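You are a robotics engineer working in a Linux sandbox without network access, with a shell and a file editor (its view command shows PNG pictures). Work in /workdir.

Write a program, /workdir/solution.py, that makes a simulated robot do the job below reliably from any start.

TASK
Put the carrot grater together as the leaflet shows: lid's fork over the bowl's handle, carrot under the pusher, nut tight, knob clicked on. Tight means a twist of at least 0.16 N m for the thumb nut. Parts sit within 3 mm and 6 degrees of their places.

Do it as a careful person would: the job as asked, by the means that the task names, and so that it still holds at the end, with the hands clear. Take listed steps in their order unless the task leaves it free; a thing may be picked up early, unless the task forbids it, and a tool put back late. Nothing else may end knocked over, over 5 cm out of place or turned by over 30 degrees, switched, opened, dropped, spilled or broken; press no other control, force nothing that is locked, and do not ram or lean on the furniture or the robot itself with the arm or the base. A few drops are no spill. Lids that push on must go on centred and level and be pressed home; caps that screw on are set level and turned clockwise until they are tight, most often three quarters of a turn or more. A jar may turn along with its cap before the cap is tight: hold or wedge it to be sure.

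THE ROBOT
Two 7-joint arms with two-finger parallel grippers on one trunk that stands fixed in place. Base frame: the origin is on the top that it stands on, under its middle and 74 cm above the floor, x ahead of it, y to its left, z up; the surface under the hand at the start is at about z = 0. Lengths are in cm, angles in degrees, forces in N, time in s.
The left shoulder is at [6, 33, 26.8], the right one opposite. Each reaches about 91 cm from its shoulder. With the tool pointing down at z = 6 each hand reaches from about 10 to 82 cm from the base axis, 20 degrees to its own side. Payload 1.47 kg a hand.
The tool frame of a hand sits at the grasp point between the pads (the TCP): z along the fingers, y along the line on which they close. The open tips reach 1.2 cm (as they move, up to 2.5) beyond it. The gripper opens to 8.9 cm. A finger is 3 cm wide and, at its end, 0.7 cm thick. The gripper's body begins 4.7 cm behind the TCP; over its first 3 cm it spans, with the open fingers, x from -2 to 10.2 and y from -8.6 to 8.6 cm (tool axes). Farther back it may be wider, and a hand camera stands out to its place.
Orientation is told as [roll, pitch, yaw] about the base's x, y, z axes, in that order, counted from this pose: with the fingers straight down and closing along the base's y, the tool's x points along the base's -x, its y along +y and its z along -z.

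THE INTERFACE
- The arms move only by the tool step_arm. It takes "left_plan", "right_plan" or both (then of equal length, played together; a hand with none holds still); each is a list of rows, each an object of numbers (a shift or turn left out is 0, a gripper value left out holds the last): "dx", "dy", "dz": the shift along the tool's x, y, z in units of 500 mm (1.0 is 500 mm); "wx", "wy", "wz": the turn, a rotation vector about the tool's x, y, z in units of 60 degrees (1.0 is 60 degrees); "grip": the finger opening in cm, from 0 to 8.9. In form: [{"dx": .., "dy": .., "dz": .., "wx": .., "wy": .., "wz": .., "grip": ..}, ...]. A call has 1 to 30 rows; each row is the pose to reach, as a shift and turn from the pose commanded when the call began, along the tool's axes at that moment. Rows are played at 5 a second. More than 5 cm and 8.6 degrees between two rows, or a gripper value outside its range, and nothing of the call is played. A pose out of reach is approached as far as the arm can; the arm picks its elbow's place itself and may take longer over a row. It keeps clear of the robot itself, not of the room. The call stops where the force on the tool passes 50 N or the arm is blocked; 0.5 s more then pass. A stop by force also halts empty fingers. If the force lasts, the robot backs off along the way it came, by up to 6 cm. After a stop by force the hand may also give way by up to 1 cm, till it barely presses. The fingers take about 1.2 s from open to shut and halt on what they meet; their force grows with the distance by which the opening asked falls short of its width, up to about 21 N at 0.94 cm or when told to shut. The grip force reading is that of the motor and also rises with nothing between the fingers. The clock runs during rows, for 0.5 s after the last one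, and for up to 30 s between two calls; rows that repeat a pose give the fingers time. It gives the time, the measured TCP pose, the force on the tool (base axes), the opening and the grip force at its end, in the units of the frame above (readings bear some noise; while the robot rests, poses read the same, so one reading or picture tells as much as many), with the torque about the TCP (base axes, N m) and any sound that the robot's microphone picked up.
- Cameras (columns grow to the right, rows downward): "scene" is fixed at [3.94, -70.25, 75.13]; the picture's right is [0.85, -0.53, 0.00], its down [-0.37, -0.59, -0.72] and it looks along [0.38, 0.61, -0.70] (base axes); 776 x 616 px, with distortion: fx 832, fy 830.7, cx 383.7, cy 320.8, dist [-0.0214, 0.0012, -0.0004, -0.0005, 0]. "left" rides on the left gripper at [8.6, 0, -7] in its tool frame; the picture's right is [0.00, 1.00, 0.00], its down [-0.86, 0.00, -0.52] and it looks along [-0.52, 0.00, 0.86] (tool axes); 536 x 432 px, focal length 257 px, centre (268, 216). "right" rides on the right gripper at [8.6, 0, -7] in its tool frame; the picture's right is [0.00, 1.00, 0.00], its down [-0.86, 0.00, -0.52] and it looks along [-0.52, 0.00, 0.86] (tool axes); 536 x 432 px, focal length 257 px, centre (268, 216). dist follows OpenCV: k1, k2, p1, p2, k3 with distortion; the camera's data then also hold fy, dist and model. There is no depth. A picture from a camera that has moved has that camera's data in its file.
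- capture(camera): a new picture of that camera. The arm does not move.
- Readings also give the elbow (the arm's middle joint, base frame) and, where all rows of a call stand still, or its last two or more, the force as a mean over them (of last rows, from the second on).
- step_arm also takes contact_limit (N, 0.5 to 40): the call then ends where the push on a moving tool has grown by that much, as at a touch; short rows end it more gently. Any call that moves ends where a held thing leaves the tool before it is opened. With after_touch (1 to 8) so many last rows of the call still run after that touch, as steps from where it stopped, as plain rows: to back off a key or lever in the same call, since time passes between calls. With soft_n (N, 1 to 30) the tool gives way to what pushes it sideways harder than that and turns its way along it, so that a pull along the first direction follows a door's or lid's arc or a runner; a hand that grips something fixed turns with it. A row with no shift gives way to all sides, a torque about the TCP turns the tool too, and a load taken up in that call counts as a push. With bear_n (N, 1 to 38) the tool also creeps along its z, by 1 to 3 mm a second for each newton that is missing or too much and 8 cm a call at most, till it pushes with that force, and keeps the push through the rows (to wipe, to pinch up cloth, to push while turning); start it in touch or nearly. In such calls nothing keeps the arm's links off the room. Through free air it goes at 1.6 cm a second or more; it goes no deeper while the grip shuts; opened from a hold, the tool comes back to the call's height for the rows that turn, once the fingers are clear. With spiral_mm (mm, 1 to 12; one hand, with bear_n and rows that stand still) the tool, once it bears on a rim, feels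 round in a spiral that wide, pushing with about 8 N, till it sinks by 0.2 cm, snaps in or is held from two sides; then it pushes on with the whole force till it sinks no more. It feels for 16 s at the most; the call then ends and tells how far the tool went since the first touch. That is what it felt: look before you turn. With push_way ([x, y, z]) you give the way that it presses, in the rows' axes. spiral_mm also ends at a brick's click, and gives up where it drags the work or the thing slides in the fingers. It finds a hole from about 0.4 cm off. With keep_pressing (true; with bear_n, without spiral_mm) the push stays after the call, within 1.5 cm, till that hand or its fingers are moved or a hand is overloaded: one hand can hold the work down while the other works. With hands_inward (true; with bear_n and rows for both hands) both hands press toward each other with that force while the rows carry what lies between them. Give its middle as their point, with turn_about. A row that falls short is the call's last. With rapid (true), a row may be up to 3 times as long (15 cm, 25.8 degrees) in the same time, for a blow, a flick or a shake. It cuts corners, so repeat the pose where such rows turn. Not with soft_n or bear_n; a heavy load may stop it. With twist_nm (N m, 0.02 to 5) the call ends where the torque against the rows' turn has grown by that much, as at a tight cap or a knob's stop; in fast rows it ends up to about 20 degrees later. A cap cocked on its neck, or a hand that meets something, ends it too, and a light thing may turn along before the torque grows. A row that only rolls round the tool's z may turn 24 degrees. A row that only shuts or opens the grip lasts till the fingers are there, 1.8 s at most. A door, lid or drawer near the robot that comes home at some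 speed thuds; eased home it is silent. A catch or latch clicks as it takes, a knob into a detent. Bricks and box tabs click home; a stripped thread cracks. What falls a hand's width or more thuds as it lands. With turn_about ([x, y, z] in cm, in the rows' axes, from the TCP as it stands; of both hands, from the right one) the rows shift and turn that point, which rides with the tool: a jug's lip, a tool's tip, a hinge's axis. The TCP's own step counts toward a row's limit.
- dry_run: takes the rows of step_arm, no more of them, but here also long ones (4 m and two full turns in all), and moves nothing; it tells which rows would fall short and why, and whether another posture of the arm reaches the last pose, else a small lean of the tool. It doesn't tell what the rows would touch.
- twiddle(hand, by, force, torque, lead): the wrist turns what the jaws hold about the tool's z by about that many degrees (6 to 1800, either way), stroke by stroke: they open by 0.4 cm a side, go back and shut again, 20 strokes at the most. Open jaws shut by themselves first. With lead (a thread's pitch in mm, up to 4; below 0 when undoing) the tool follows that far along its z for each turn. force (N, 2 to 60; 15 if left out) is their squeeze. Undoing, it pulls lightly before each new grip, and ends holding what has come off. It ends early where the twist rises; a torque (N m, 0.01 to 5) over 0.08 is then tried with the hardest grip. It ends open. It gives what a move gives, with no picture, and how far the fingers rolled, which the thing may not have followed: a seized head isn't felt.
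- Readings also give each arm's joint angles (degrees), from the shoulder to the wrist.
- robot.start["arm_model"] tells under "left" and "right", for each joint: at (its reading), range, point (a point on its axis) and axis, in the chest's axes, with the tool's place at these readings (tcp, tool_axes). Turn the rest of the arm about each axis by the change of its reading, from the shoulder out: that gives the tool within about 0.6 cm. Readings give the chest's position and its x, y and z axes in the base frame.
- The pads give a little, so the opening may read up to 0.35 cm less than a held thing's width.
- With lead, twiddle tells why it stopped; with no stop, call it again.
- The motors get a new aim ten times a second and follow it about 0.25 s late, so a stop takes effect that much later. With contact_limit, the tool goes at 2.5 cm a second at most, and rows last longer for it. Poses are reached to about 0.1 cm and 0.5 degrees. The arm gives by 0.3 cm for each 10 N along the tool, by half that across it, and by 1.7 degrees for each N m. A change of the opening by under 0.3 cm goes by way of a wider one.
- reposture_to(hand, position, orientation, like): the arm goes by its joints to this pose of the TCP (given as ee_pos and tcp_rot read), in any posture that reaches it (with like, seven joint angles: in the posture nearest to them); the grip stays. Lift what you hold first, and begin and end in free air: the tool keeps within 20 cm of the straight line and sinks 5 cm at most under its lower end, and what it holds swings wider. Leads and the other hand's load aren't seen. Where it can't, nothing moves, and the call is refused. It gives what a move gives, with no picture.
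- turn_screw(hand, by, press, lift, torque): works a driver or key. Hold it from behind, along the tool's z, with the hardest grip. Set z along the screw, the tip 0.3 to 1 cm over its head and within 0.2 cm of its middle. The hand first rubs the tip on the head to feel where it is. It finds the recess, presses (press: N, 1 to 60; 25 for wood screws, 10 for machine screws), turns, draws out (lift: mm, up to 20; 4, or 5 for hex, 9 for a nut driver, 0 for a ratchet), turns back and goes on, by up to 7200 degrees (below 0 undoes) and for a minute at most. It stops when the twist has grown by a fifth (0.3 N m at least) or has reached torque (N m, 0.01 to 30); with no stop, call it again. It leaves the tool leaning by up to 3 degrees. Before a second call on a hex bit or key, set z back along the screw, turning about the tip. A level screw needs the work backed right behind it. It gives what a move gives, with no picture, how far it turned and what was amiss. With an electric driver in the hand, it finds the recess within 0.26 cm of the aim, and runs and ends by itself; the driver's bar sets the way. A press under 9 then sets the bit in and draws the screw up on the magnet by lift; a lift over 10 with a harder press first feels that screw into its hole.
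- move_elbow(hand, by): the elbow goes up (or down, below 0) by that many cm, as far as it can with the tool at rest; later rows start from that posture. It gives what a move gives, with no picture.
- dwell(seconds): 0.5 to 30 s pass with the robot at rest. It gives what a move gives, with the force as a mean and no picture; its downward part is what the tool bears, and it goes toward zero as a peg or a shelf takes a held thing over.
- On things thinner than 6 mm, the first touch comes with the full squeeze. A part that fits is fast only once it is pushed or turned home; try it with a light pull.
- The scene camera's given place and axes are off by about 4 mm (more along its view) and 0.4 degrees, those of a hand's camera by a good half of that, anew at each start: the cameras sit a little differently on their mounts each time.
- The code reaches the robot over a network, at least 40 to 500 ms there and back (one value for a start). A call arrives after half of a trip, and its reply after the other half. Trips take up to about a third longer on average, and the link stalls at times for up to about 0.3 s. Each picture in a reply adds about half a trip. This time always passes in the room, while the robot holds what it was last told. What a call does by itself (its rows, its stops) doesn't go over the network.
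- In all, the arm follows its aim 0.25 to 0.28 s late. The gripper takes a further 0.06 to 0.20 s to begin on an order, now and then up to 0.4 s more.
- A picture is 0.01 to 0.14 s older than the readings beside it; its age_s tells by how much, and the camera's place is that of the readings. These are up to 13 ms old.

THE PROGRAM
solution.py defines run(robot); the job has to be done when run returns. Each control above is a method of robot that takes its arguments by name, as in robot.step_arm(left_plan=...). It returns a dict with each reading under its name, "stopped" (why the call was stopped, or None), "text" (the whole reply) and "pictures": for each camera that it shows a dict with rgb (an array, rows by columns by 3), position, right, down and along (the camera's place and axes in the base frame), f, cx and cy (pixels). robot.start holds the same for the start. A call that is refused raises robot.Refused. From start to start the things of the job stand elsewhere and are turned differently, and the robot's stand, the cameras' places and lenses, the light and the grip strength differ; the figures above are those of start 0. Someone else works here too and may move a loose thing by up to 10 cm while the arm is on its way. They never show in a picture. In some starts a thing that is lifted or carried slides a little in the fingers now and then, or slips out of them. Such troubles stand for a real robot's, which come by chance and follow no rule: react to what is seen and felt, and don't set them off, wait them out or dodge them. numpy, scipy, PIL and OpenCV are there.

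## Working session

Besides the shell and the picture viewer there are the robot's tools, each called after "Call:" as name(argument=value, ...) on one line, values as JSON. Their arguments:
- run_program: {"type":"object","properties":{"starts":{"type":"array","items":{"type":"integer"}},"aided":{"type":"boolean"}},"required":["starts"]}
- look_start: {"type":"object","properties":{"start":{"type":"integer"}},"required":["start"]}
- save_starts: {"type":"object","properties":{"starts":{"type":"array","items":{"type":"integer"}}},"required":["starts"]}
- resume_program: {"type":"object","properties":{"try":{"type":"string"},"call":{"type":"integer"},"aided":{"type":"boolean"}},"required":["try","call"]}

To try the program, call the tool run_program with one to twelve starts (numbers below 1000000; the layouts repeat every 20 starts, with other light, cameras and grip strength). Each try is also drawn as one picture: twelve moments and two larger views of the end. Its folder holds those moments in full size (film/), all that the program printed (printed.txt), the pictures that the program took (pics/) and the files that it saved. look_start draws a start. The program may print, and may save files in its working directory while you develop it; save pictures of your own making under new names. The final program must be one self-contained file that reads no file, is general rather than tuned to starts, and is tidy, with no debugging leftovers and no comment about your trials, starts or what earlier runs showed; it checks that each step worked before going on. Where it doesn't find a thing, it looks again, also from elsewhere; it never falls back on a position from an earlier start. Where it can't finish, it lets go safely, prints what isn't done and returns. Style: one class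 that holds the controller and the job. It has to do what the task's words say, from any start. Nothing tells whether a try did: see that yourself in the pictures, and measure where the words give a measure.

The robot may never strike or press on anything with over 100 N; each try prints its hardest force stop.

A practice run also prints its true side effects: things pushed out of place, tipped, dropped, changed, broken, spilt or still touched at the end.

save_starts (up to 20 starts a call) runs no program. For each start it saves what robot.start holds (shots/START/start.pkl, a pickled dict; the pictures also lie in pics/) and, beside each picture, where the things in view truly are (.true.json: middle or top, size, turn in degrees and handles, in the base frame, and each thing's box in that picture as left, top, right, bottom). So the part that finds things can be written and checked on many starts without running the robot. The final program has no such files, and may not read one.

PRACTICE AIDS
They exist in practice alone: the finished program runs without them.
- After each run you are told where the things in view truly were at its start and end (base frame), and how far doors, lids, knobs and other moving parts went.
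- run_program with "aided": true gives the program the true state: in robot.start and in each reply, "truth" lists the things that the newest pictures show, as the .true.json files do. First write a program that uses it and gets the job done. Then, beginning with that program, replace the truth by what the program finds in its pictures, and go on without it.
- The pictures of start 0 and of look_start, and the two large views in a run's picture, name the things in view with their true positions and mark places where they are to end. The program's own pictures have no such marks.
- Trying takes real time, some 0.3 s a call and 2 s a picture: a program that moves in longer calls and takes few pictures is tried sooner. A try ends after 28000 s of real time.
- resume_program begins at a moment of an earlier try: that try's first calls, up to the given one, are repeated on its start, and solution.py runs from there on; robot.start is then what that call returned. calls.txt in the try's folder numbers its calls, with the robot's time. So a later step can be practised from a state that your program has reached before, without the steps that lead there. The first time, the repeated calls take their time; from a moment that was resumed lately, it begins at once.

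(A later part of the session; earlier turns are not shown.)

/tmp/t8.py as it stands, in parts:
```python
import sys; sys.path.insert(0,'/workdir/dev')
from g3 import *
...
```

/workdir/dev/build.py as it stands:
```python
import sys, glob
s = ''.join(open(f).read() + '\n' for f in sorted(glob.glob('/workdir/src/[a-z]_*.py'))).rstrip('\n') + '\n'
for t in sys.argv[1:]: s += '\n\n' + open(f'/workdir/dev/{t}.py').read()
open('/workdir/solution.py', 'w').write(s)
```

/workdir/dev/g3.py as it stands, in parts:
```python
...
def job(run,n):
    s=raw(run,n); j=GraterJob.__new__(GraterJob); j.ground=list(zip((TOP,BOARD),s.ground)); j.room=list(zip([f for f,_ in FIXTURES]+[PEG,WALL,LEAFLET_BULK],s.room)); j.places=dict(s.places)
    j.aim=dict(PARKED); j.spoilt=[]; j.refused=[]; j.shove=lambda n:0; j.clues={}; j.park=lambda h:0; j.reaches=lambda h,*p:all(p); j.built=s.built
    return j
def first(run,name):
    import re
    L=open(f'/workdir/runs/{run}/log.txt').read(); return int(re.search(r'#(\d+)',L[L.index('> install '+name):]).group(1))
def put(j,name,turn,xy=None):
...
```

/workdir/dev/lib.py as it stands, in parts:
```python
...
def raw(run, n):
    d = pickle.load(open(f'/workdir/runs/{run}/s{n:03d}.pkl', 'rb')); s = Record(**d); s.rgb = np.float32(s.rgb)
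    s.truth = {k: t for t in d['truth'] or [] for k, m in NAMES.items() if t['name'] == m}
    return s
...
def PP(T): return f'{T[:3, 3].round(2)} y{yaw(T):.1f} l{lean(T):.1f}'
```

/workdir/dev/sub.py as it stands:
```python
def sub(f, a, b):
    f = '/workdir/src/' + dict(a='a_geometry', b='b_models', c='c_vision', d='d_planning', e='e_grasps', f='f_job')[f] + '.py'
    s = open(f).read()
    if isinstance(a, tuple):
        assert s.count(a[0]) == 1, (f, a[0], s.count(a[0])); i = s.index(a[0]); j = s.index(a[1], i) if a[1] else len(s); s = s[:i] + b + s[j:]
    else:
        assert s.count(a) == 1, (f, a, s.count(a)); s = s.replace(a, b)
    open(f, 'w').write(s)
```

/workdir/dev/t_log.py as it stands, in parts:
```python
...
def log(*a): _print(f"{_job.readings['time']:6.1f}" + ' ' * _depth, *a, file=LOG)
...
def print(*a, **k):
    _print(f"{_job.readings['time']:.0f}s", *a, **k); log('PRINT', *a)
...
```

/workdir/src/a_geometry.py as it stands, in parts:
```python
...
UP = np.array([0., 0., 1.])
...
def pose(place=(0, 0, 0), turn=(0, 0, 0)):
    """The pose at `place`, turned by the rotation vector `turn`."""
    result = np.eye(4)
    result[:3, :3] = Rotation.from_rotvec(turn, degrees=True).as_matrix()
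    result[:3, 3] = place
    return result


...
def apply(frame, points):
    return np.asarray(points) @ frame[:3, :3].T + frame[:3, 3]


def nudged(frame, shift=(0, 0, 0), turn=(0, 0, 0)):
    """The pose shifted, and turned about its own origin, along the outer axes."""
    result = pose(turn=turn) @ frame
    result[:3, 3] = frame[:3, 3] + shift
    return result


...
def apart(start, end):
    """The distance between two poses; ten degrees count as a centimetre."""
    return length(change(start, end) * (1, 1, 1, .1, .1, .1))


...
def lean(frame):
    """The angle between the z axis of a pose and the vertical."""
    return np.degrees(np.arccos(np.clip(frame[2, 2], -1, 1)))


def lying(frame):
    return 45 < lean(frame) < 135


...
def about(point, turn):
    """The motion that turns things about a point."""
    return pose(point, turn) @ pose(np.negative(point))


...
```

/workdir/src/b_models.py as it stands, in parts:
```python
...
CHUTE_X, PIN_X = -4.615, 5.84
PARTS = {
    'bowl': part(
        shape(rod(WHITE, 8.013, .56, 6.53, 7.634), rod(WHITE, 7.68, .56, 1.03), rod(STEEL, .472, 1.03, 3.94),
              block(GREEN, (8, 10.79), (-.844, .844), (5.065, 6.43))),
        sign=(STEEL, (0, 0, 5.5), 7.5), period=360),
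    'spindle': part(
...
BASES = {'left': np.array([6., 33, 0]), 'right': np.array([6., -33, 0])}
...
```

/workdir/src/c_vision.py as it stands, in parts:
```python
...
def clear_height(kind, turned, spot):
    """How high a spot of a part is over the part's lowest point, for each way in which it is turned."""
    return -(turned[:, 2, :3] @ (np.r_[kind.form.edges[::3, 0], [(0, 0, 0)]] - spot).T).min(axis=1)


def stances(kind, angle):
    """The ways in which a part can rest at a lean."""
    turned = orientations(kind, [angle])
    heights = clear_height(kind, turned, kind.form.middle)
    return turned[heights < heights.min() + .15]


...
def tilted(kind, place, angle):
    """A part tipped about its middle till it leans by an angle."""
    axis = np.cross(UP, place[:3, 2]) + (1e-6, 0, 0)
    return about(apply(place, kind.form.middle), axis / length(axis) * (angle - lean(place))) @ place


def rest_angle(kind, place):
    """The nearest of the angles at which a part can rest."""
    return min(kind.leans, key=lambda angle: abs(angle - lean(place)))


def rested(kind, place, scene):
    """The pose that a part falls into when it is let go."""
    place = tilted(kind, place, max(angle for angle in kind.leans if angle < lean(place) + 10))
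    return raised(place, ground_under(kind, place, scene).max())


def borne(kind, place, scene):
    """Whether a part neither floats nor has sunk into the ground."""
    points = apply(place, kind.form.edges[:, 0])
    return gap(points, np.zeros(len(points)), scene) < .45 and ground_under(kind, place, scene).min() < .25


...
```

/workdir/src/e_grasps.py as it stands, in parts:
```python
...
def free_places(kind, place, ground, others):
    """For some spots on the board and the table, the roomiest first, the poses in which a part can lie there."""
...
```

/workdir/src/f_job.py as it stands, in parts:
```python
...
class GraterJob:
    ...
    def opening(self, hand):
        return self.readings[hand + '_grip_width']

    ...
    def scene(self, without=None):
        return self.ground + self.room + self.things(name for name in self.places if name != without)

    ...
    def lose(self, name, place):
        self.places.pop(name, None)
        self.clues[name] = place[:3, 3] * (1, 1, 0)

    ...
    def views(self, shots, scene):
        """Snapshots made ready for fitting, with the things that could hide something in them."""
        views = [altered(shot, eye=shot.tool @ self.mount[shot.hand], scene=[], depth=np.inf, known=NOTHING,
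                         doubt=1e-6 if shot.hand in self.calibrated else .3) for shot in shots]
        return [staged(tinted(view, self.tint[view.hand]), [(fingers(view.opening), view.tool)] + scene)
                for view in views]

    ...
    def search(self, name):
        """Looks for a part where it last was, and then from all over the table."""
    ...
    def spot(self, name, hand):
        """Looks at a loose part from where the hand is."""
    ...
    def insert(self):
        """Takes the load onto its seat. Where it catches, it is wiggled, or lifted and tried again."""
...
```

```bash
cd /workdir; cp keep/v050.py solution.py; for r in 1032 2003; do echo == $r; grep -A34 "PRINT RESCUE" runs/052_start$r/log.txt | cut -c1-200; done; echo == 2010;  grep -A70 "PRINT RESCUE" runs/052_start2010/log.txt | grep "plan crank\|set_grip\|PRINT" | cut -c1-200; for r in 2016 2001; do echo == $r; grep -A60 "PRINT RESCUE" runs/052_start$r/log.txt | grep "plan crank\|set_grip\|PRINT\|TRUE" | head -16| cut -c1-200; done; echo == 2006; grep -B16 "PRINT RESCUE" runs/052_start2006/log.txt | cut -c1-200
```

```text
== 1032
 376.8 PRINT RESCUE True 0.95 [40.96 17.2   2.18] y-20.7 l90.0
 376.8 > pick crank
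 376.8  plan crank = plan(left [45.19 11.83  4.08] h70 t-20 -> [46.   14.17  5.71] h70 t35 spare 2.2 cost 1.7 DETOUR) 
 386.7  #37 left [45.22 11.78  8.94] h69 t-20 TRUE [39.2, -2.0, 9.5] y-138.0 t0
 386.7  settle rec [40.96 17.2   2.18] y-20.7 l90.0 <1> = fit([40.56 17.25  2.18] y-19.3 l90.0 s0.50 e222 sc0.85) 
 386.7  plan crank = plan(left [44.92 11.98  4.09] h71 t-20 -> [46.02 14.24  5.71] h71 t35 spare 2.2 cost 1.0 DETOUR) 
 393.7  #38 left [44.87 12.    4.06] h71 t-20 TRUE [39.2, -2.0, 9.5] y-138.0 t0
 395.7  set_grip left 0 = None 0.03 F 22.1
 398.4 PRINT Trouble: the fingers did not close on the crank.
 398.4 > pick crank
 398.4  plan crank = plan(left [44.92 12.    4.09] h71 t-20 -> [46.03 14.27  5.72] h71 t35 spare 2.2 cost 1.5 DETOUR) 
 402.4  #39 left [44.87 11.97  9.01] h71 t-20 TRUE [39.2, -2.0, 9.5] y-138.0 t0
 402.4  settle rec [40.52 17.25  2.16] y-18.6 l90.1 <1> = fit([40.55 17.41  2.18] y-17.3 l90.0 s0.52 e221 sc0.89) 
 402.4  plan crank = plan(left [45.06 12.27  4.12] h73 t-20 -> [46.04 14.34  5.72] h73 t35 spare 2.2 cost 1.5 DETOUR) 
 409.3  #40 left [45.03 12.36  4.14] h72 t-20 TRUE [39.2, -2.0, 9.5] y-138.0 t0
 410.9  set_grip left 0 = None 0.0 F 21.7
 413.7 PRINT Trouble: the fingers did not close on the crank.
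 413.7 > pick crank
 423.4  plan crank = plan(right [45.08 12.31  4.14] h73 t-20 -> [40.95 12.65  5.75] h-47 t35 spare 2.2 cost 2.0 DETOUR) 
 434.1  #41 right [45.14 12.14  8.87] h73 t-20 TRUE [39.2, -2.0, 9.5] y-138.0 t0
 434.1  settle rec [40.5  17.4   2.18] y-16.1 l90.3 <1> = fit([40.37 17.48  2.24] y-4.9 l90.6 s0.55 e235 sc0.93) 
 434.1  plan crank = plan(right [45.27 12.75  4.48] h78 t-21 -> [41.8  17.84  5.88] h-162 t35 spare 2.2 cost 0.5 DETOUR) 
 441.1  #42 right [45.37 12.68  4.34] h78 t-21 TRUE [39.2, -2.0, 9.5] y-138.0 t0
 442.6  set_grip right 0 = None 0.01 F 22.7
 445.5 PRINT Trouble: the fingers did not close on the crank.
 445.5 > pick crank
 445.5  plan crank = plan(right [45.32 12.85  4.5 ] h79 t-20 -> [41.76 17.83  5.88] h-161 t35 spare 2.2 cost 0.9 DETOUR) 
 449.7  #43 right [45.36 12.79  9.4 ] h79 t-20 TRUE [39.2, -2.0, 9.5] y-138.0 t0
 449.7  settle rec [40.35 17.49  2.25] y-4.2 l90.1 <1> = fit([40.39 17.38  2.15] y-3.7 l90.0 s0.59 e227 sc0.94) 
 449.7  plan crank = plan(right [45.41 12.79  4.41] h79 t-20 -> [41.74 17.82  5.88] h-161 t35 spare 2.2 cost 1.0 DETOUR) 
 456.7  #44 right [45.47 12.72  4.34] h79 t-20 TRUE [39.2, -2.0, 9.5] y-138.0 t0
 458.2  set_grip right 0 = None 0.0 F 22.9
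 461.2 PRINT Trouble: the fingers did not close on the crank.
 461.2 PRINT READY False
== 2003
 394.3 PRINT RESCUE True 0.95 [44.18 17.23  2.1 ] y-20.6 l90.0
 394.3 > pick crank
 401.2  plan crank = plan(right [48.41 11.86  4.01] h70 t-20 -> [ 22.78 -15.01   5.63] h10 t35 spare 1.2 cost 2.5 DETOUR) 
 411.7  #38 right [48.28 11.95  9.02] h70 t-20 TRUE [39.2, -2.0, 9.5] y-45.0 t0
 411.7  settle rec [44.18 17.23  2.1 ] y-20.6 l90.0 <1> = fit([44.05 17.17  2.12] y-18.8 l90.0 s0.62 e222 sc0.97) 
 411.7  plan crank = plan(right [48.44 11.94  4.03] h71 t-20 -> [ 22.88 -14.99   5.63] h11 t35 spare 1.2 cost 1.4 DETOUR) 
 417.5  #39 right [48.6  11.87  4.14] h71 t-20 TRUE [39.2, -2.0, 9.5] y-45.0 t0
 419.3  set_grip right 0 = None 0.01 F 22.7
 422.4 PRINT Trouble: the fingers did not close on the crank.
 422.4 > pick crank
 422.4  plan crank = plan(right [48.47 11.98  4.06] h72 t-20 -> [ 22.92 -14.97   5.64] h12 t35 spare 1.2 cost 1.9 DETOUR) 
 424.8  #40 right [48.57 11.91  9.02] h72 t-20 TRUE [39.2, -2.0, 9.5] y-45.0 t0
 424.8  settle rec [44.01 17.18  2.15] y-17.9 l90.4 <1> = fit([44.05 16.95  2.11] y-14.0 l90.0 s0.62 e222 sc0.98) 
 424.8  plan crank = plan(right [48.85 12.09  4.04] h76 t-20 -> [ 24.52 -15.08   5.64] h-14 t35 spare 2.2 cost 1.1 DETOUR) 
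 434.0  #41 right [48.96 12.1   4.16] h76 t-20 TRUE [39.2, -2.0, 9.5] y-45.0 t0
 435.8  set_grip right 0 = None 0.0 F 22.9
 439.1 PRINT Trouble: the fingers did not close on the crank.
 439.1 > pick crank
 439.1  plan crank = plan(right [48.88 12.14  4.1 ] h76 t-20 -> [ 24.56 -15.08   5.66] h-14 t35 spare 2.2 cost 1.6 DETOUR) 
 443.7  #42 right [48.95 12.16  9.1 ] h76 t-20 TRUE [39.2, -2.0, 9.5] y-45.0 t0
 443.7  settle rec [44.04 16.98  2.14] y-13.1 l90.3 <1> = fit([44.06 16.86  2.11] y-9.0 l90.0 s0.59 e222 sc0.95) 
 443.7  plan crank = plan(right [49.24 12.39  4.09] h81 t-20 -> [ 21.78 -15.11   5.66] h-9 t35 spare 2.2 cost 1.6 DETOUR) 
 449.6  #43 right [49.19 12.37  4.24] h80 t-20 TRUE [39.2, -2.0, 9.5] y-45.0 t0
 451.4  set_grip right 0 = None 0.0 F 22.6
 454.5 PRINT Trouble: the fingers did not close on the crank.
 454.5 > pick crank
 454.5  plan crank = plan(right [49.23 12.41  4.11] h81 t-21 -> [ 21.83 -15.11   5.68] h-9 t35 spare 2.2 cost 2.1 DETOUR) 
 457.0  #44 right [49.24 12.45  9.23] h81 t-20 TRUE [39.2, -2.0, 9.5] y-45.0 t0
 457.0  settle rec [44.02 16.85  2.14] y-8.2 l90.5 <1> = fit([44.01 16.87  2.11] y-7.0 l90.0 s0.58 e222 sc0.93) 
 457.0  plan crank = plan(right [49.32 12.56  4.12] h82 t-20 -> [ 21.89 -15.11   5.68] h-8 t35 spare 2.2 cost 2.2 DETOUR) 
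 463.0  #45 right [49.3  12.43  4.18] h82 t-20 TRUE [39.2, -2.0, 9.5] y-45.0 t0
 465.4  set_grip right 0 = None 0.04 F 21.9
 468.5 PRINT Trouble: the fingers did not close on the crank.
 468.5 PRINT READY False
== 2010
 401.6 PRINT RESCUE True 0.95 [46.88 23.14  1.12] y-20.8 l90.0
 401.6  plan crank = plan(left [51.11 17.77  3.01] h70 t-20 -> [52.01 21.78  4.63] h100 t35 spare 2.2 cost 1.6 DETOUR) 
 411.8  plan crank = plan(left [51.23 17.79  3.  ] h71 t-20 -> [52.   21.82  4.63] h101 t35 spare 2.2 cost 0.9 DETOUR) 
 421.4  set_grip left 0 = None 0.02 F 22.6
 424.8 PRINT Trouble: the fingers did not close on the crank.
 424.8  plan crank = plan(left [51.3  17.87  3.05] h72 t-20 -> [51.98 21.89  4.65] h102 t35 spare 2.2 cost 1.4 DETOUR) 
 428.9  plan crank = plan(left [51.58 18.13  3.04] h75 t-20 -> [51.92 22.07  4.65] h105 t35 spare 2.2 cost 1.4 DETOUR) 
 438.4  set_grip left 0 = None 0.0 F 22.4
 441.8 PRINT Trouble: the fingers did not close on the crank.
 441.8  plan crank = plan(left [51.62 18.22  3.  ] h-104 t21 -> [51.91 22.12  4.66] h-74 t-35 spare 2.2 cost 1.7 DETOUR) 
 457.2  plan crank = plan(left [51.89 19.26  2.7 ] h-103 t1 -> [52.15 20.93  3.85] h-103 t-55 spare 2.0 cost 2.3 DETOUR) 
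 468.2  set_grip left 0 = None 0.69 F 27.5
 488.2  plan crank = plan(left [46.41 21.96  2.72] h-32 t-0 -> [ 39.26 -17.03  17.34] h-105 t-0 spare 2.2 cost 1.1) 
 498.1  plan crank = plan(left [46.65 22.58  2.72] h-32 t0 -> [ 39.26 -17.03  17.34] h-105 t-0 spare 2.2 cost 0.4) 
 505.9  set_grip left 0 = None 2.31 F 27.6
 508.7 PRINT READY True
== 2016
 375.5 PRINT RESCUE True 0.95 [19.8  -6.74  2.13] y-19.5 l90.0
 386.2  plan crank = plan(left [ 24.1  -12.06   4.08] h-110 t20 -> [46.    9.84  5.68] h-80 t-35 spare 2.2 cost 2.3 DETOUR) 
 398.5  #33 left [ 24.19 -11.98   9.13] h-110 t20 TRUE [34.2, -2.0, 9.5] y-83.0 t0
 398.5  plan crank = plan(left [ 24.17 -11.4    3.79] h-110 t1 -> [ 23.15 -20.94   4.9 ] h-170 t-55 spare 2.0 cost 2.9 DETOUR) 
 406.7  #34 left [ 24.15 -11.31   3.76] h-111 t2 TRUE [34.2, -2.0, 9.5] y-83.0 t0
 408.9  set_grip left 0 = None 0.68 F 20.2
 411.7  #35 left [ 24.11 -11.3    8.67] h-111 t2 TRUE [34.2, -2.0, 9.5] y-83.0 t0
 446.1  plan crank = plan(right [ 21.81 -15.31   3.74] h80 t0 -> [34.18 -1.96 17.37] h75 t-0 spare 2.2 cost 0.8) 
 455.9  #36 right [ 21.74 -15.32   8.67] h80 t0 TRUE [34.2, -2.0, 9.5] y-83.0 t0
 455.9 PRINT Trouble: the crank is not where it was.
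 466.9   #37 right [ 24.57 -16.42  23.64] h-22 t-15 TRUE [34.2, -2.0, 9.5] y-83.0 t0
 472.5   #38 right [ 23.77 -13.08  23.59] h48 t-15 TRUE [34.2, -2.0, 9.5] y-83.0 t0
 478.5   #39 right [ 20.37 -12.76  23.62] h118 t-15 TRUE [34.2, -2.0, 9.5] y-83.0 t0
 478.5  plan crank = plan(right [ 22.66 -15.19   3.73] h111 t0 -> [34.18 -1.96 17.37] h105 t0 spare 2.2 cost 0.6) 
 498.8  #40 right [ 22.69 -15.23   8.59] h111 t-0 TRUE [34.2, -2.0, 9.5] y-83.0 t0
 498.8  plan crank = plan(right [ 22.6  -15.17   3.74] h111 t-0 -> [34.18 -1.96 17.37] h105 t0 spare 2.2 cost -0.1) 
== 2001
 429.4 PRINT RESCUE True 0.95 [30.77 15.03  2.09] y109.6 l90.0
 441.7  plan crank = plan(left [32.17 21.72  4.02] h20 t20 -> [34.1  17.71  5.63] h-100 t-35 spare 2.2 cost 2.0 DETOUR) 
 451.8  #38 left [32.3  21.76  9.13] h20 t20 TRUE [39.2, 3.0, 9.5] y-60.0 t0
 451.8  plan crank = plan(left [31.5  21.42  3.94] h18 t-1 -> [28.17 18.05  4.92] h-102 t-55 spare 2.0 cost 2.4 DETOUR) 
 460.8  #39 left [31.48 21.53  3.95] h18 t-1 TRUE [39.2, 3.0, 9.5] y-60.0 t0
 463.3  set_grip left 0 = None 0.66 F 24.3
 466.1  #40 left [31.58 21.5   8.98] h19 t-1 TRUE [39.2, 3.0, 9.5] y-60.0 t0
 494.4  plan crank = plan(left [22.3  18.74  3.7 ] h-30 t-0 -> [39.19  3.03 17.33] h-105 t-0 spare 2.2 cost 0.9) 
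 504.8  #41 left [22.29 18.69  8.71] h-30 t-0 TRUE [39.2, 3.0, 9.5] y-60.0 t0
 504.8 PRINT Trouble: the crank is not where it was.
 514.7   #42 left [21.28 15.88 23.67] h-111 t-15 TRUE [39.2, 3.0, 9.5] y-60.0 t0
 520.6   #43 left [24.55 16.81 23.6 ] h-41 t-15 TRUE [39.2, 3.0, 9.5] y-60.0 t0
 527.0   #44 left [24.91 20.11 23.65] h29 t-15 TRUE [39.2, 3.0, 9.5] y-60.0 t0
 527.0  plan crank = plan(left [22.51 19.67  3.69] h1 t0 -> [39.19  3.03 17.33] h-75 t0 spare 2.2 cost 0.9) 
 544.7  #45 left [22.54 19.64  8.58] h1 t-0 TRUE [39.2, 3.0, 9.5] y-60.0 t0
 544.7  plan crank = plan(left [22.52 19.69  3.7 ] h0 t-0 -> [39.19  3.03 17.33] h-75 t0 spare 2.2 cost 0.3) 
== 2006
 225.1   settle rec [ 14.05 -20.42   1.72] h-150 t2 <3> = fit([ 14.06 -20.51   0.03] y-149.4 l0.0 s0.55 e412 sc0.93) 
 225.1   settle rec [ 14.11 -20.45   0.25] y-149.4 l0.9 <3> = fit([ 14.06 -20.51   0.03] y-149.4 l0.0 s0.55 e412 sc0.93) 
 225.1   settle rec [ 14.11 -20.45   0.25] y-149.4 l0.8 <3> = fit([ 14.06 -20.51   0.03] y-149.4 l0.0 s0.55 e412 sc0.93) 
 225.1  locate crank <3> True = True 
 225.1 search  = True 
 225.1 PRINT TOPPLED [ 14.06 -20.51   0.03] y-149.4 l0.0
 225.1 > pick crank
 225.1  FORCED 1.4 plan(right [ 12.12 -21.65   3.  ] h31 t20 -> [ 22.   -17.51   3.94] h90 t20 spare 2.2 cost 1.1 DETOUR)
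 265.2  #27 right [ 11.86 -21.65   7.91] h30 t20 TRUE [39.2, -6.9, 9.5] y-43.0 t0
 265.2  settle rec [ 14.06 -20.51   0.03] y-149.4 l0.0 <1> = fit([ 14.04 -20.5   -0.01] y-149.1 l0.0 s0.76 e218 sc1.17) 
 265.2  FORCED 1.4 plan(right [ 12.1  -21.65   2.96] h31 t20 -> [ 22.   -17.51   3.94] h90 t20 spare 2.2 cost 0.5 DETOUR)
 278.9  #28 right [ 12.2  -21.63   3.02] h31 t20 TRUE [39.2, -6.9, 9.5] y-43.0 t0
 281.1  set_grip right 0 = None 1.37 F 28.0
 283.9  #29 right [ 12.07 -21.66   7.99] h31 t20 TRUE [39.2, -6.9, 9.5] y-43.0 t0
 283.9  fit_held rec rec [3.04 0.   2.09] h-180 t-20 <1> 1.40 = fit([ 3.04 -0.04  2.09] y3.5 l160.3 s0.70 e193) moved [-0.   -0.05  0.   -0.21 -0.18 -0.29]
 283.9 > set_down 
 292.4 PRINT RESCUE True 1.4 False
```

```bash
cd /workdir; export OMP_NUM_THREADS=1 OPENBLAS_NUM_THREADS=1; cat > /tmp/y3.py <<'E'
import sys; sys.path.insert(0,'/workdir/dev')
from lib import *
import re
for r in (2016,1032,2001,2003,2010):
    run=f'052_start{r}'; L=open(f'/workdir/runs/{run}/log.txt').read(); o=[]
    for key in ('PRINT TOPPLED','PRINT RESCUE'):
        n=int(re.search(r'#(\d+)',L[L.index(key):]).group(1))
        o.append([round(float(np.degrees(np.arcsin(raw(run,n+d).places['crank'][2,0]))),1) for d in (0,1)])
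    print(r,'arm slope: searched/spotted',o[0],' assumed/spotted',o[1])
E
python3 /tmp/y3.py; cat > /tmp/ed.py <<'E'
import sys; sys.path.insert(0,'/workdir/dev')
from sub import sub
sub('c','''    place = tilted(kind, place, max(angle for angle in kind.leans if angle < lean(place) + 10))
''','''    place = tilted(kind, place, max(angle for angle in kind.leans if angle < lean(place) + 10))
    if kind.period == 360 and lean(place) > 45:
        rolled = np.array([place @ about(kind.form.middle, roll * UP) for roll in np.arange(-45, 45, .5)])
        place = rolled[clear_height(kind, rolled, kind.form.middle).argmin()]
''')
sub('f','''        rest = min(stances(kind, rest_angle(kind, start)), key=lambda stance: apart(stance, start))
        places = chain(*islice(free_places(kind, nudged(rest, start[:3, 3]), self.ground, others), 3))
''','''        stance = min(stances(kind, rest_angle(kind, start)), key=partial(apart, start))
        rest = rested(kind, nudged(stance, start[:3, 3]), self.ground)
        places = chain(*islice(free_places(kind, rest, self.ground, others), 3))
''')
E
python3 /tmp/ed.py; python3 - <<'E'
import sys; sys.path.insert(0,'/workdir/dev')
from g3 import *
j=job('049_start2016',65); k=PARTS['crank']
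for t in ((90,0,0),(-88,0,0),(0,-170,0),(35,0,0)): p=rested(k,pose((30,10,3),t),j.ground); print(PP(p),np.degrees(np.arcsin(p[2,0])).round(1))
E
timeout 300 python3 /tmp/t8.py "[('049_start2016',65),('049_start2016',68),('048_start2016',78),13]"
```

```text
2016 arm slope: searched/spotted [-4.7, 4.4]  assumed/spotted [0.2, -4.3]
1032 arm slope: searched/spotted [-4.8, 1.6]  assumed/spotted [-0.2, -0.2]
2001 arm slope: searched/spotted [-4.7, -4.7]  assumed/spotted [-0.0, -3.3]
2003 arm slope: searched/spotted [-3.9, -3.9]  assumed/spotted [-0.2, -0.2]
2010 arm slope: searched/spotted [-3.9, -3.9]  assumed/spotted [-0.4, -0.4]
[30.01 10.    2.13] y-4.5 l90.0 -4.5
[30.01 10.    2.16] y4.5 l90.0 -4.5
[29.87  9.2   2.64] y17.0 l170.5 9.1
[30.    9.26  0.97] y0.0 l0.0 0.0
('049_start2016', 65) [ 36.94 -31.82   2.3 ] y114.4 l176.2: r w1.4 s2.2 [ 40.6 -33.    3.9] h-17 t16 > [ 22.8 -18.    4.6] h-3 t11 c0.6 (35s) l w1.34 s2.0 [ 25.6 -18.1   4.6] h176 t-46 > [28.4 19.3  7.7] h42 t58 c4.4 (27s) l w2.38 s2.2 [22.5 16.9  3.7] h8 t-0 > [34.2 -2.  17.3] h-106 t-0 c0.9 (0s)
('049_start2016', 68) [ 32.67 -30.92   2.78] y-34.1 l153.2: r w1.4 s2.2 [ 35.7 -32.2   4.1] h-18 t4 > [ 22.8 -18.    4.4] h89 t-10 c0.5 (34s) r w1.34 s1.2 [ 22.1 -14.4   4.6] h86 t46 > [ 18.4 -17.4   7.7] h12 t-58 c3.4 (28s) r w2.38 s2.2 [ 24.7 -18.3   3.7] h-7 t-0 > [34.2 -2.  17.3] h89 t-0 c0.8 (0s)
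('048_start2016', 78) [ 55.   -29.42   1.15] y39.9: r w0.95 s2.0 [ 57.6 -27.8   2.9] h-137 t17 > [ 36.8 -21.7   3.8] h10 t15 c1.3 (26s) r w0.67 s2.0 [ 33.7 -20.    3.7] h100 t0 > [24.5 14.9  4.8] h160 t-55 c2.8 (2s) l w2.38 s2.2 [26.1 20.5  3.7] h-99 t-0 > [34.2 -2.  17.3] h-76 t0 c0.9 (0s)
13 2008 [12.11 -6.8   1.2 ] y98.5: l w0.95 s1.2 [11.3 -4.4  3. ] h-86 t16 > [31.3 21.7  4. ] h-0 t16 c1.7 (32s) l w0.67 s2.0 [27.9 19.5  3.8] h-90 t0 > [ 33.  -18.    4.9] h-150 t-55 c2.6 (5s) r w2.38 s2.2 [ 35.6 -23.3   3.8] h-55 t-0 > [34.2  3.2 17.3] h90 t-0 c0.8 (0s)
```

```bash
cd /workdir; export OMP_NUM_THREADS=1 OPENBLAS_NUM_THREADS=1; cat > /tmp/y4.py <<'E'
import sys; sys.path.insert(0,'/workdir/dev')
import lib
from g3 import *
import re,os
k=PARTS['crank']; sl=lambda p: round(float(np.degrees(np.arcsin(p[2,0]))),1)
F=[]; f0=lib.fit
def f1(*a,**kw):
    r=f0(*a,**kw); F.append((a[3][3],round(float(r.support),2),sl(r.pose),round(float(lean(r.pose))))); return r
lib.fit=f1
for d in sorted(glob.glob('/workdir/runs/052*')+glob.glob('/workdir/runs/04[6-9]*')):
    run=os.path.basename(d); L=open(d+'/log.txt').read()
    for m in re.finditer(r'#(\d+).*\n.*settle rec .* l(8[5-9]|9[0-5])\.\d <1>',L):
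        n=int(m.group(1)); s=raw(run,n)
        if 'crank' not in s.places or not lying(s.places['crank']) or 'pick crank' not in L[L.rindex('> pick',0,m.start()):][:14]: continue
        j=job(run,n); j.mount=s.mount; j.tint=s.tint; j.calibrated=set(BASES); F.clear()
        j.snapshot=lambda h:s; b=j.places['crank']
        try: j.spot('crank',s.hand)
        except RuntimeError: print(run,n,'lost'); continue
        p=j.places['crank']; print(run,n,sl(b),'->',sl(p),'lean',lean(p).round(),'pin z',apply(p,(PIN_X,0,1.8))[2].round(2),[f for f in F[1:] if f[1]>.4])
E
python3 /tmp/y4.py | cut -c1-220
```

```text
047_start1017 60 6.1 -> 6.2 lean 95.0 pin z 1.89 [(0.01, 0.62, 6.1, 90), (4, 0.71, 6.0, 94), (4, 0.72, 6.0, 94), (2, 0.72, 6.2, 95)]
047_start1042 61 lost
047_start1094 73 -3.6 -> -3.6 lean 90.0 pin z 1.75 [(0.01, 0.72, -3.6, 90), (4, 0.71, -2.5, 90), (4, 0.72, -2.4, 90)]
048_start2008 68 -4.1 -> -4.1 lean 90.0 pin z 1.75 [(0.01, 0.68, -4.1, 90), (4, 0.71, -3.9, 92), (4, 0.71, -3.8, 92)]
048_start2016 73 -5.6 -> -5.6 lean 90.0 pin z 0.57 [(0.01, 0.65, -5.6, 90), (4, 0.68, -3.8, 89), (4, 0.67, -3.8, 89)]
048_start2016 77 -3.3 -> -3.3 lean 90.0 pin z 0.79 [(0.01, 0.67, -3.3, 90), (4, 0.66, -3.6, 89), (4, 0.66, -3.5, 89)]
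052_start1032 34 -4.8 -> 1.6 lean 92.0 pin z 2.67 [(4, 0.45, 0.6, 91), (4, 0.45, 0.5, 91), (2, 0.44, 1.6, 92)]
052_start1032 37 -0.2 -> -0.2 lean 90.0 pin z 2.16 [(0.01, 0.5, -0.2, 90), (4, 0.48, -2.3, 88), (4, 0.48, -1.2, 88)]
052_start1032 39 0.0 -> 0.0 lean 90.0 pin z 2.19 [(0.01, 0.52, 0.0, 90), (4, 0.54, 3.0, 88), (4, 0.54, 2.4, 88)]
052_start1032 41 0.5 -> 7.3 lean 91.0 pin z 2.97 [(0.01, 0.5, 0.5, 90), (4, 0.55, 6.8, 91), (4, 0.57, 7.2, 91), (2, 0.55, 7.3, 91)]
052_start1032 43 7.2 -> 7.2 lean 90.0 pin z 2.88 [(0.01, 0.59, 7.2, 90), (4, 0.61, 6.4, 91), (4, 0.61, 6.5, 91)]
052_start2001 35 -4.7 -> -4.7 lean 90.0 pin z 1.66 [(0.01, 0.61, -4.7, 90), (4, 0.63, -4.3, 91), (4, 0.63, -4.3, 91)]
052_start2001 38 -0.0 -> -3.3 lean 89.0 pin z 1.84 [(0.01, 0.65, -0.0, 90), (4, 0.72, -3.1, 89), (4, 0.72, -3.3, 89), (2, 0.73, -3.3, 89)]
052_start2003 35 -3.9 -> -3.9 lean 90.0 pin z 1.73 [(0.01, 0.48, -3.9, 90), (4, 0.52, 0.1, 88), (4, 0.52, 0.2, 88)]
052_start2003 38 -0.2 -> -0.2 lean 90.0 pin z 2.1 [(0.01, 0.62, -0.2, 90), (4, 0.65, 4.5, 91), (4, 0.65, 4.2, 91)]
052_start2003 40 0.0 -> 0.0 lean 90.0 pin z 2.11 [(0.01, 0.62, 0.0, 90), (4, 0.67, 5.6, 91), (4, 0.67, 7.0, 91)]
052_start2003 42 0.5 -> 0.5 lean 90.0 pin z 2.16 [(0.01, 0.59, 0.5, 90), (4, 0.63, 6.5, 91), (4, 0.63, 6.6, 91)]
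052_start2003 44 0.7 -> 0.7 lean 90.0 pin z 2.19 [(0.01, 0.58, 0.7, 90), (4, 0.64, 7.1, 90), (4, 0.64, 7.1, 90)]
052_start2010 32 -3.9 -> -3.9 lean 90.0 pin z 0.76 [(0.01, 0.49, -3.9, 90), (4, 0.49, -0.7, 91), (4, 0.51, -0.7, 91)]
052_start2010 35 -0.4 -> -0.4 lean 90.0 pin z 1.07 [(0.01, 0.51, -0.4, 90), (4, 0.48, -4.5, 88), (4, 0.5, -4.4, 88)]
052_start2010 37 -0.0 -> -0.0 lean 90.0 pin z 1.11 [(0.01, 0.53, -0.0, 90), (4, 0.52, -2.7, 89), (4, 0.52, -2.7, 89)]
052_start2010 39 0.1 -> -4.8 lean 91.0 pin z 0.64 [(0.01, 0.54, 0.1, 90), (4, 0.67, -4.7, 91), (4, 0.66, -4.8, 91), (2, 0.67, -4.8, 91)]
052_start2016 30 -4.7 -> 4.4 lean 91.0 pin z 2.88 [(0.01, 0.44, -4.7, 90), (4, 0.51, 3.5, 91), (4, 0.51, 3.9, 91), (2, 0.52, 4.4, 91)]
052_start2016 33 0.2 -> -4.3 lean 91.0 pin z 1.73 [(0.01, 0.6, 0.2, 90), (4, 0.72, -4.1, 91), (4, 0.73, -4.3, 91), (2, 0.72, -4.3, 91)]
```

```bash
cd /workdir; export OMP_NUM_THREADS=1 OPENBLAS_NUM_THREADS=1; cat > /tmp/ed.py <<'E'
import sys; sys.path.insert(0,'/workdir/dev')
from sub import sub
sub('c','''    if tipped.support > (1.04 if far else 1.12) * result.support and borne(kind, tipped.pose, views[-1].scene[1:]):
''','''    blind = len(views) == 1 and kind.period == 360 and lying(guess)     # one view can't tell a lying arm's slope
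    odds = 1.04 if far else np.inf if blind else 1.12
    if tipped.support / odds > result.support and borne(kind, tipped.pose, views[-1].scene[1:]):
''')
sub('f','''            if abs(self.opening(hand) - pinch.width) > .4:
                raise RuntimeError(f'the fingers did not close on the {name}')
''','''            if abs(self.opening(hand) - pinch.width) > .4:
                if lying(self.places[name]):
                    self.lose(name, self.places[name])
                raise RuntimeError(f'the fingers did not close on the {name}')
''')
E
python3 /tmp/ed.py; python3 /tmp/y4.py | cut -c1-58 | paste - - ; timeout 200 python3 dev/g1.py > /tmp/g1_new.txt 2>&1; diff /tmp/g1_old.txt /tmp/g1_new.txt | head -5; python3 dev/build.py t_log t_rescue
```

```text
047_start1017 60 6.1 -> 6.1 lean 90.0 pin z 1.77 [(0.01, 0	047_start1042 61 lost
047_start1094 73 -3.6 -> -3.6 lean 90.0 pin z 1.75 [(0.01,	048_start2008 68 -4.1 -> -4.1 lean 90.0 pin z 1.75 [(0.01,
048_start2016 73 -5.6 -> -5.6 lean 90.0 pin z 0.57 [(0.01,	048_start2016 77 -3.3 -> -3.3 lean 90.0 pin z 0.79 [(0.01,
052_start1032 34 -4.8 -> -4.8 lean 90.0 pin z 1.7 [(4, 0.4	052_start1032 37 -0.2 -> -0.2 lean 90.0 pin z 2.16 [(0.01,
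052_start1032 39 0.0 -> 0.0 lean 90.0 pin z 2.19 [(0.01, 0	052_start1032 41 0.5 -> 0.5 lean 90.0 pin z 2.22 [(0.01, 0
052_start1032 43 7.2 -> 7.2 lean 90.0 pin z 2.88 [(0.01, 0	052_start2001 35 -4.7 -> -4.7 lean 90.0 pin z 1.66 [(0.01,
052_start2001 38 -0.0 -> -0.0 lean 90.0 pin z 2.11 [(0.01,	052_start2003 35 -3.9 -> -3.9 lean 90.0 pin z 1.73 [(0.01,
052_start2003 38 -0.2 -> -0.2 lean 90.0 pin z 2.1 [(0.01, 	052_start2003 40 0.0 -> 0.0 lean 90.0 pin z 2.11 [(0.01, 0
052_start2003 42 0.5 -> 0.5 lean 90.0 pin z 2.16 [(0.01, 0	052_start2003 44 0.7 -> 0.7 lean 90.0 pin z 2.19 [(0.01, 0
052_start2010 32 -3.9 -> -3.9 lean 90.0 pin z 0.76 [(0.01,	052_start2010 35 -0.4 -> -0.4 lean 90.0 pin z 1.07 [(0.01,
052_start2010 37 -0.0 -> -0.0 lean 90.0 pin z 1.11 [(0.01,	052_start2010 39 0.1 -> 0.1 lean 90.0 pin z 1.12 [(0.01, 0
052_start2016 30 -4.7 -> -4.7 lean 90.0 pin z 1.69 [(0.01,	052_start2016 33 0.2 -> 0.2 lean 90.0 pin z 2.18 [(0.01, 0
```

Call:
run_program(starts=[2016,1032,2003,2010,2008,2013], aided=true)

```text
start 2016: the program ran to its end; ended at 477 s after 165 calls; force stops 0; side effects: none; picture: runs/053_start2016/film.png
truly, at the start (base frame, cm): drive spindle middle [35.7, 41.5, 1.3], turned -140.0 degrees; grating disc middle [40.8, -21.7, 1.8], turned 89.0 degrees; grater lid middle [30.1, 16.3, 3.7], turned 3.0 degrees; carrot piece middle [20.2, -31.3, 2.9], turned 115.0 degrees; food pusher middle [53.0, 24.9, 2.2], turned -80.0 degrees; crank arm middle [36.7, -39.8, 1.3], turned -108.0 degrees; thumb nut middle [26.4, -29.7, 1.7], turned -67.0 degrees; crank knob middle [24.1, -36.3, 1.5], turned -77.0 degrees; leaflet middle [59.2, -2.0, 13.3], turned -90.0 degrees; grater bowl middle [34.2, -3.4, 4.3], turned -90.0 degrees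; grater board middle [32.2, -2.0, 1.9], turned -90.0 degrees
truly, at the end (base frame, cm): drive spindle middle [34.2, -2.0, 9.5], turned -82.0 degrees; grating disc middle [40.8, -21.7, 1.8], turned 89.0 degrees; grater lid middle [30.1, 16.3, 3.7], turned 3.0 degrees; carrot piece middle [20.2, -31.3, 2.9], turned 115.0 degrees; crank arm middle [43.1, 9.9, 2.3], turned 7.0 degrees; thumb nut middle [26.4, -29.7, 1.7], turned -67.0 degrees; crank knob middle [24.1, -36.3, 1.5], turned -77.0 degrees; grater bowl middle [34.2, -3.4, 4.3], turned -90.0 degrees; leaflet middle [59.3, -2.0, 13.3], turned -90.0 degrees; grater board middle [32.2, -2.0, 1.9], turned -90.0 degrees
288s TOPPLED [40.27  9.33  2.12] y8.4 l90.0
346s RESCUE True 0.95 [40.01  9.7   2.13] y5.5 l90.0
414s Trouble: the crank is not where it was.
466s READY True
touches {'spindle': 1, 'crank': 4} real 497

start 1032: the program ran to its end; ended at 467 s after 181 calls; force stops 0; side effects: none; picture: runs/053_start1032/film.png
truly, at the start (base frame, cm): drive spindle middle [23.6, 6.1, 8.7], turned -100.0 degrees; grating disc middle [31.8, -37.9, 1.3], turned 23.0 degrees; grater lid middle [28.8, 26.2, 3.7], turned -128.0 degrees; carrot piece middle [51.4, -11.3, 2.9], turned -73.0 degrees; food pusher middle [24.7, -0.4, 3.2], turned 61.0 degrees; crank arm middle [12.9, -22.8, 1.3], turned -45.0 degrees; thumb nut middle [28.3, -19.9, 1.7], turned -91.0 degrees; crank knob middle [24.1, -25.0, 2.5], turned -129.0 degrees; grater bowl middle [39.2, -3.4, 4.3], turned -90.0 degrees; grater board middle [37.2, -2.0, 1.9], turned -90.0 degrees; leaflet middle [64.8, -3.3, 13.3], turned -91.0 degrees
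truly, at the end (base frame, cm): drive spindle middle [39.2, -2.0, 9.5], turned -140.0 degrees; grating disc middle [31.8, -37.9, 1.3], turned 23.0 degrees; grater lid middle [28.8, 26.2, 3.7], turned -128.0 degrees; carrot piece middle [51.4, -11.3, 2.9], turned -73.0 degrees; food pusher middle [24.7, -0.4, 3.2], turned 61.0 degrees; crank arm middle [42.9, 16.0, 2.3], turned 5.0 degrees; thumb nut middle [28.3, -19.9, 1.7], turned -91.0 degrees; crank knob middle [24.1, -25.0, 2.5], turned -129.0 degrees; grater bowl middle [39.2, -3.4, 4.3], turned -90.0 degrees; grater board middle [37.2, -2.0, 1.9], turned -90.0 degrees; leaflet middle [64.8, -3.3, 13.3], turned -91.0 degrees
312s TOPPLED [44.59 17.19  2.19] y-112.6 l90.0
375s RESCUE True 0.95 [40.87 17.24  2.19] y-24.2 l90.0
418s Trouble: the crank is not where it was.
458s READY True
touches {'spindle': 1, 'crank': 4} real 496

start 2003: the program ran to its end; ended at 461 s after 179 calls; force stops 0; side effects: none; picture: runs/053_start2003/film.png
truly, at the start (base frame, cm): drive spindle middle [51.4, 31.1, 7.7], turned -13.0 degrees; grating disc middle [44.2, -30.2, 1.8], turned -18.0 degrees; grater lid middle [29.2, 21.6, 3.7], turned -107.0 degrees; carrot piece middle [17.4, -30.2, 1.3], turned 100.0 degrees; food pusher middle [55.6, 24.6, 2.2], turned -179.0 degrees; crank arm middle [15.3, -12.0, 1.3], turned -23.0 degrees; thumb nut middle [33.8, -17.8, 1.7], turned 154.0 degrees; crank knob middle [24.4, -35.3, 1.5], turned -168.0 degrees; grater bowl middle [39.2, -3.4, 4.3], turned -90.0 degrees; grater board middle [37.2, -2.0, 1.9], turned -90.0 degrees; leaflet middle [64.2, -2.0, 13.3], turned -90.0 degrees
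truly, at the end (base frame, cm): drive spindle middle [39.2, -2.0, 9.5], turned -47.0 degrees; grating disc middle [44.2, -30.2, 1.8], turned -18.0 degrees; grater lid middle [29.2, 21.6, 3.7], turned -108.0 degrees; carrot piece middle [17.4, -30.2, 1.3], turned 100.0 degrees; food pusher middle [55.6, 24.6, 2.2], turned -179.0 degrees; crank arm middle [23.1, -11.9, 2.3], turned -82.0 degrees; thumb nut middle [33.8, -17.8, 1.7], turned 154.0 degrees; grater bowl middle [39.2, -3.4, 4.3], turned -90.0 degrees; grater board middle [37.2, -2.0, 1.9], turned -90.0 degrees; leaflet middle [64.2, -2.0, 13.3], turned -90.0 degrees
296s TOPPLED [43.38 15.76  2.15] y0.2 l90.0
352s RESCUE True 0.95 [22.73  6.    2.13] y-84.3 l90.0
401s Trouble: the crank is not where it was.
451s READY True
touches {'spindle': 6, 'crank': 4} real 477

start 2010: the program ran to its end; ended at 472 s after 161 calls; force stops 0; side effects: none; picture: runs/053_start2010/film.png
truly, at the start (base frame, cm): drive spindle middle [49.7, 11.4, 8.7], turned 51.0 degrees; grating disc middle [44.9, -43.9, 1.8], turned 13.0 degrees; grater lid middle [30.4, 10.2, 3.7], turned 15.0 degrees; carrot piece middle [20.6, -51.0, 1.9], turned -22.0 degrees; food pusher middle [28.7, -4.6, 3.2], turned 27.0 degrees; crank arm middle [28.9, -40.8, 2.3], turned -50.0 degrees; thumb nut middle [26.0, -15.8, 1.7], turned 133.0 degrees; crank knob middle [15.5, -40.3, 1.5], turned 36.0 degrees; grater bowl middle [39.2, -18.4, 4.3], turned -90.0 degrees; leaflet middle [64.6, -17.0, 13.3], turned -90.0 degrees; grater board middle [37.2, -17.0, 1.9], turned -90.0 degrees
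truly, at the end (base frame, cm): drive spindle middle [39.2, -17.0, 9.5], turned 26.0 degrees; grating disc middle [44.9, -43.9, 1.8], turned 13.0 degrees; grater lid middle [30.4, 10.2, 3.7], turned 15.0 degrees; carrot piece middle [20.6, -51.0, 1.9], turned -22.0 degrees; food pusher middle [28.7, -4.6, 3.2], turned 27.0 degrees; crank arm middle [52.0, 24.6, 1.3], turned -98.0 degrees; thumb nut middle [26.0, -15.8, 1.7], turned 133.0 degrees; crank knob middle [15.5, -40.3, 1.5], turned 36.0 degrees; door lever middle [77.2, 61.2, 28.1], turned to -0.0 degrees (shut 0.0, open 40.0)
truly, parts that move: door lever turns from 0 (shut) to 40 (open) degrees: -0 at the start, -0 to -0 on the way, -0 at the end
268s TOPPLED [ 20.14 -11.73   1.44] y42.3 l101.6
339s RESCUE True 0.95 [43.14  0.78  2.2 ] y-35.7 l90.0
408s Trouble: the crank is not where it was.
461s READY True
touches {'spindle': 1, 'crank': 4} real 487

start 2008: the program ran to its end; ended at 341 s after 123 calls; force stops 0; side effects: none; picture: runs/053_start2008/film.png
truly, at the start (base frame, cm): drive spindle middle [50.4, 34.5, 7.7], turned 172.0 degrees; grating disc middle [39.2, -36.7, 0.8], turned 129.0 degrees; grater lid middle [30.7, 35.7, 3.5], turned 116.0 degrees; carrot piece middle [7.7, -9.2, 1.9], turned -90.0 degrees; food pusher middle [31.4, 17.2, 3.2], turned 122.0 degrees; crank arm middle [13.0, -24.7, 1.3], turned 100.0 degrees; thumb nut middle [46.7, -14.0, 1.7], turned 6.0 degrees; crank knob middle [23.5, -13.1, 2.5], turned 1.0 degrees; leaflet middle [59.6, 7.8, 13.3], turned -89.0 degrees; grater bowl middle [34.2, 1.6, 4.3], turned -90.0 degrees; grater board middle [32.2, 3.0, 1.9], turned -90.0 degrees
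truly, at the end (base frame, cm): drive spindle middle [34.2, 3.0, 9.5], turned 130.0 degrees; grating disc middle [39.2, -36.7, 0.8], turned 129.0 degrees; grater lid middle [30.7, 35.7, 3.5], turned 116.0 degrees; carrot piece middle [7.7, -9.2, 1.9], turned -90.0 degrees; food pusher middle [31.4, 17.2, 3.2], turned 122.0 degrees; crank arm middle [33.9, -18.0, 2.3], turned 40.0 degrees; thumb nut middle [46.7, -14.0, 1.7], turned 6.0 degrees; crank knob middle [23.5, -13.1, 2.5], turned 1.0 degrees; grater bowl middle [34.2, 1.6, 4.3], turned -90.0 degrees; grater board middle [32.2, 3.0, 1.9], turned -90.0 degrees; leaflet middle [59.6, 7.8, 13.3], turned -89.0 degrees
226s Trouble: no forced plan.
247s TOPPLED [ 13.49 -27.41  -0.  ] y100.2 l0.0
314s RESCUE True 1.4 [ 31.79 -19.81   1.01] y39.9 l0.0
330s READY True
touches {'spindle': 2, 'crank': 2} real 379

start 2013: the program ran to its end; ended at 418 s after 156 calls; force stops 0; side effects: none; picture: runs/053_start2013/film.png
truly, at the start (base frame, cm): drive spindle middle [50.7, 4.6, 8.7], turned -140.0 degrees; grating disc middle [43.2, -41.2, 1.8], turned -29.0 degrees; grater lid middle [24.0, 5.8, 3.7], turned -12.0 degrees; carrot piece middle [30.6, -52.1, 1.3], turned -2.0 degrees; food pusher middle [58.1, 9.6, 2.2], turned -176.0 degrees; crank arm middle [23.4, -32.4, 2.3], turned -49.0 degrees; thumb nut middle [26.4, -8.1, 1.7], turned -156.0 degrees; crank knob middle [24.5, -46.9, 2.5], turned -64.0 degrees; grater bowl middle [39.2, -18.4, 4.3], turned -90.0 degrees; grater board middle [37.2, -17.0, 1.9], turned -90.0 degrees; leaflet middle [65.0, -19.6, 13.3], turned -90.0 degrees
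truly, at the end (base frame, cm): drive spindle middle [39.2, -17.0, 9.5], turned -157.0 degrees; grating disc middle [43.2, -41.2, 1.8], turned -29.0 degrees; grater lid middle [24.0, 5.8, 3.7], turned -12.0 degrees; carrot piece middle [30.6, -52.1, 1.3], turned -2.0 degrees; food pusher middle [58.1, 9.6, 2.2], turned -176.0 degrees; crank arm middle [42.9, 4.6, 2.3], turned 136.0 degrees; thumb nut middle [26.4, -8.1, 1.7], turned -156.0 degrees; crank knob middle [24.5, -46.9, 2.5], turned -64.0 degrees; grater bowl middle [39.2, -18.4, 4.3], turned -90.0 degrees; grater board middle [37.2, -17.0, 1.9], turned -90.0 degrees; leaflet middle [65.0, -19.6, 13.3], turned -90.0 degrees
truly, parts that move: door lever turns from 0 (shut) to 40 (open) degrees: -0 at the start, -0 to -0 on the way, -0 at the end
266s TOPPLED [49.3  20.28  1.23] y141.0 l90.0
330s RESCUE True 0.95 [45.88 -0.7   2.14] y143.8 l90.0
408s READY True
touches {'spindle': 1, 'crank': 3} real 427
```

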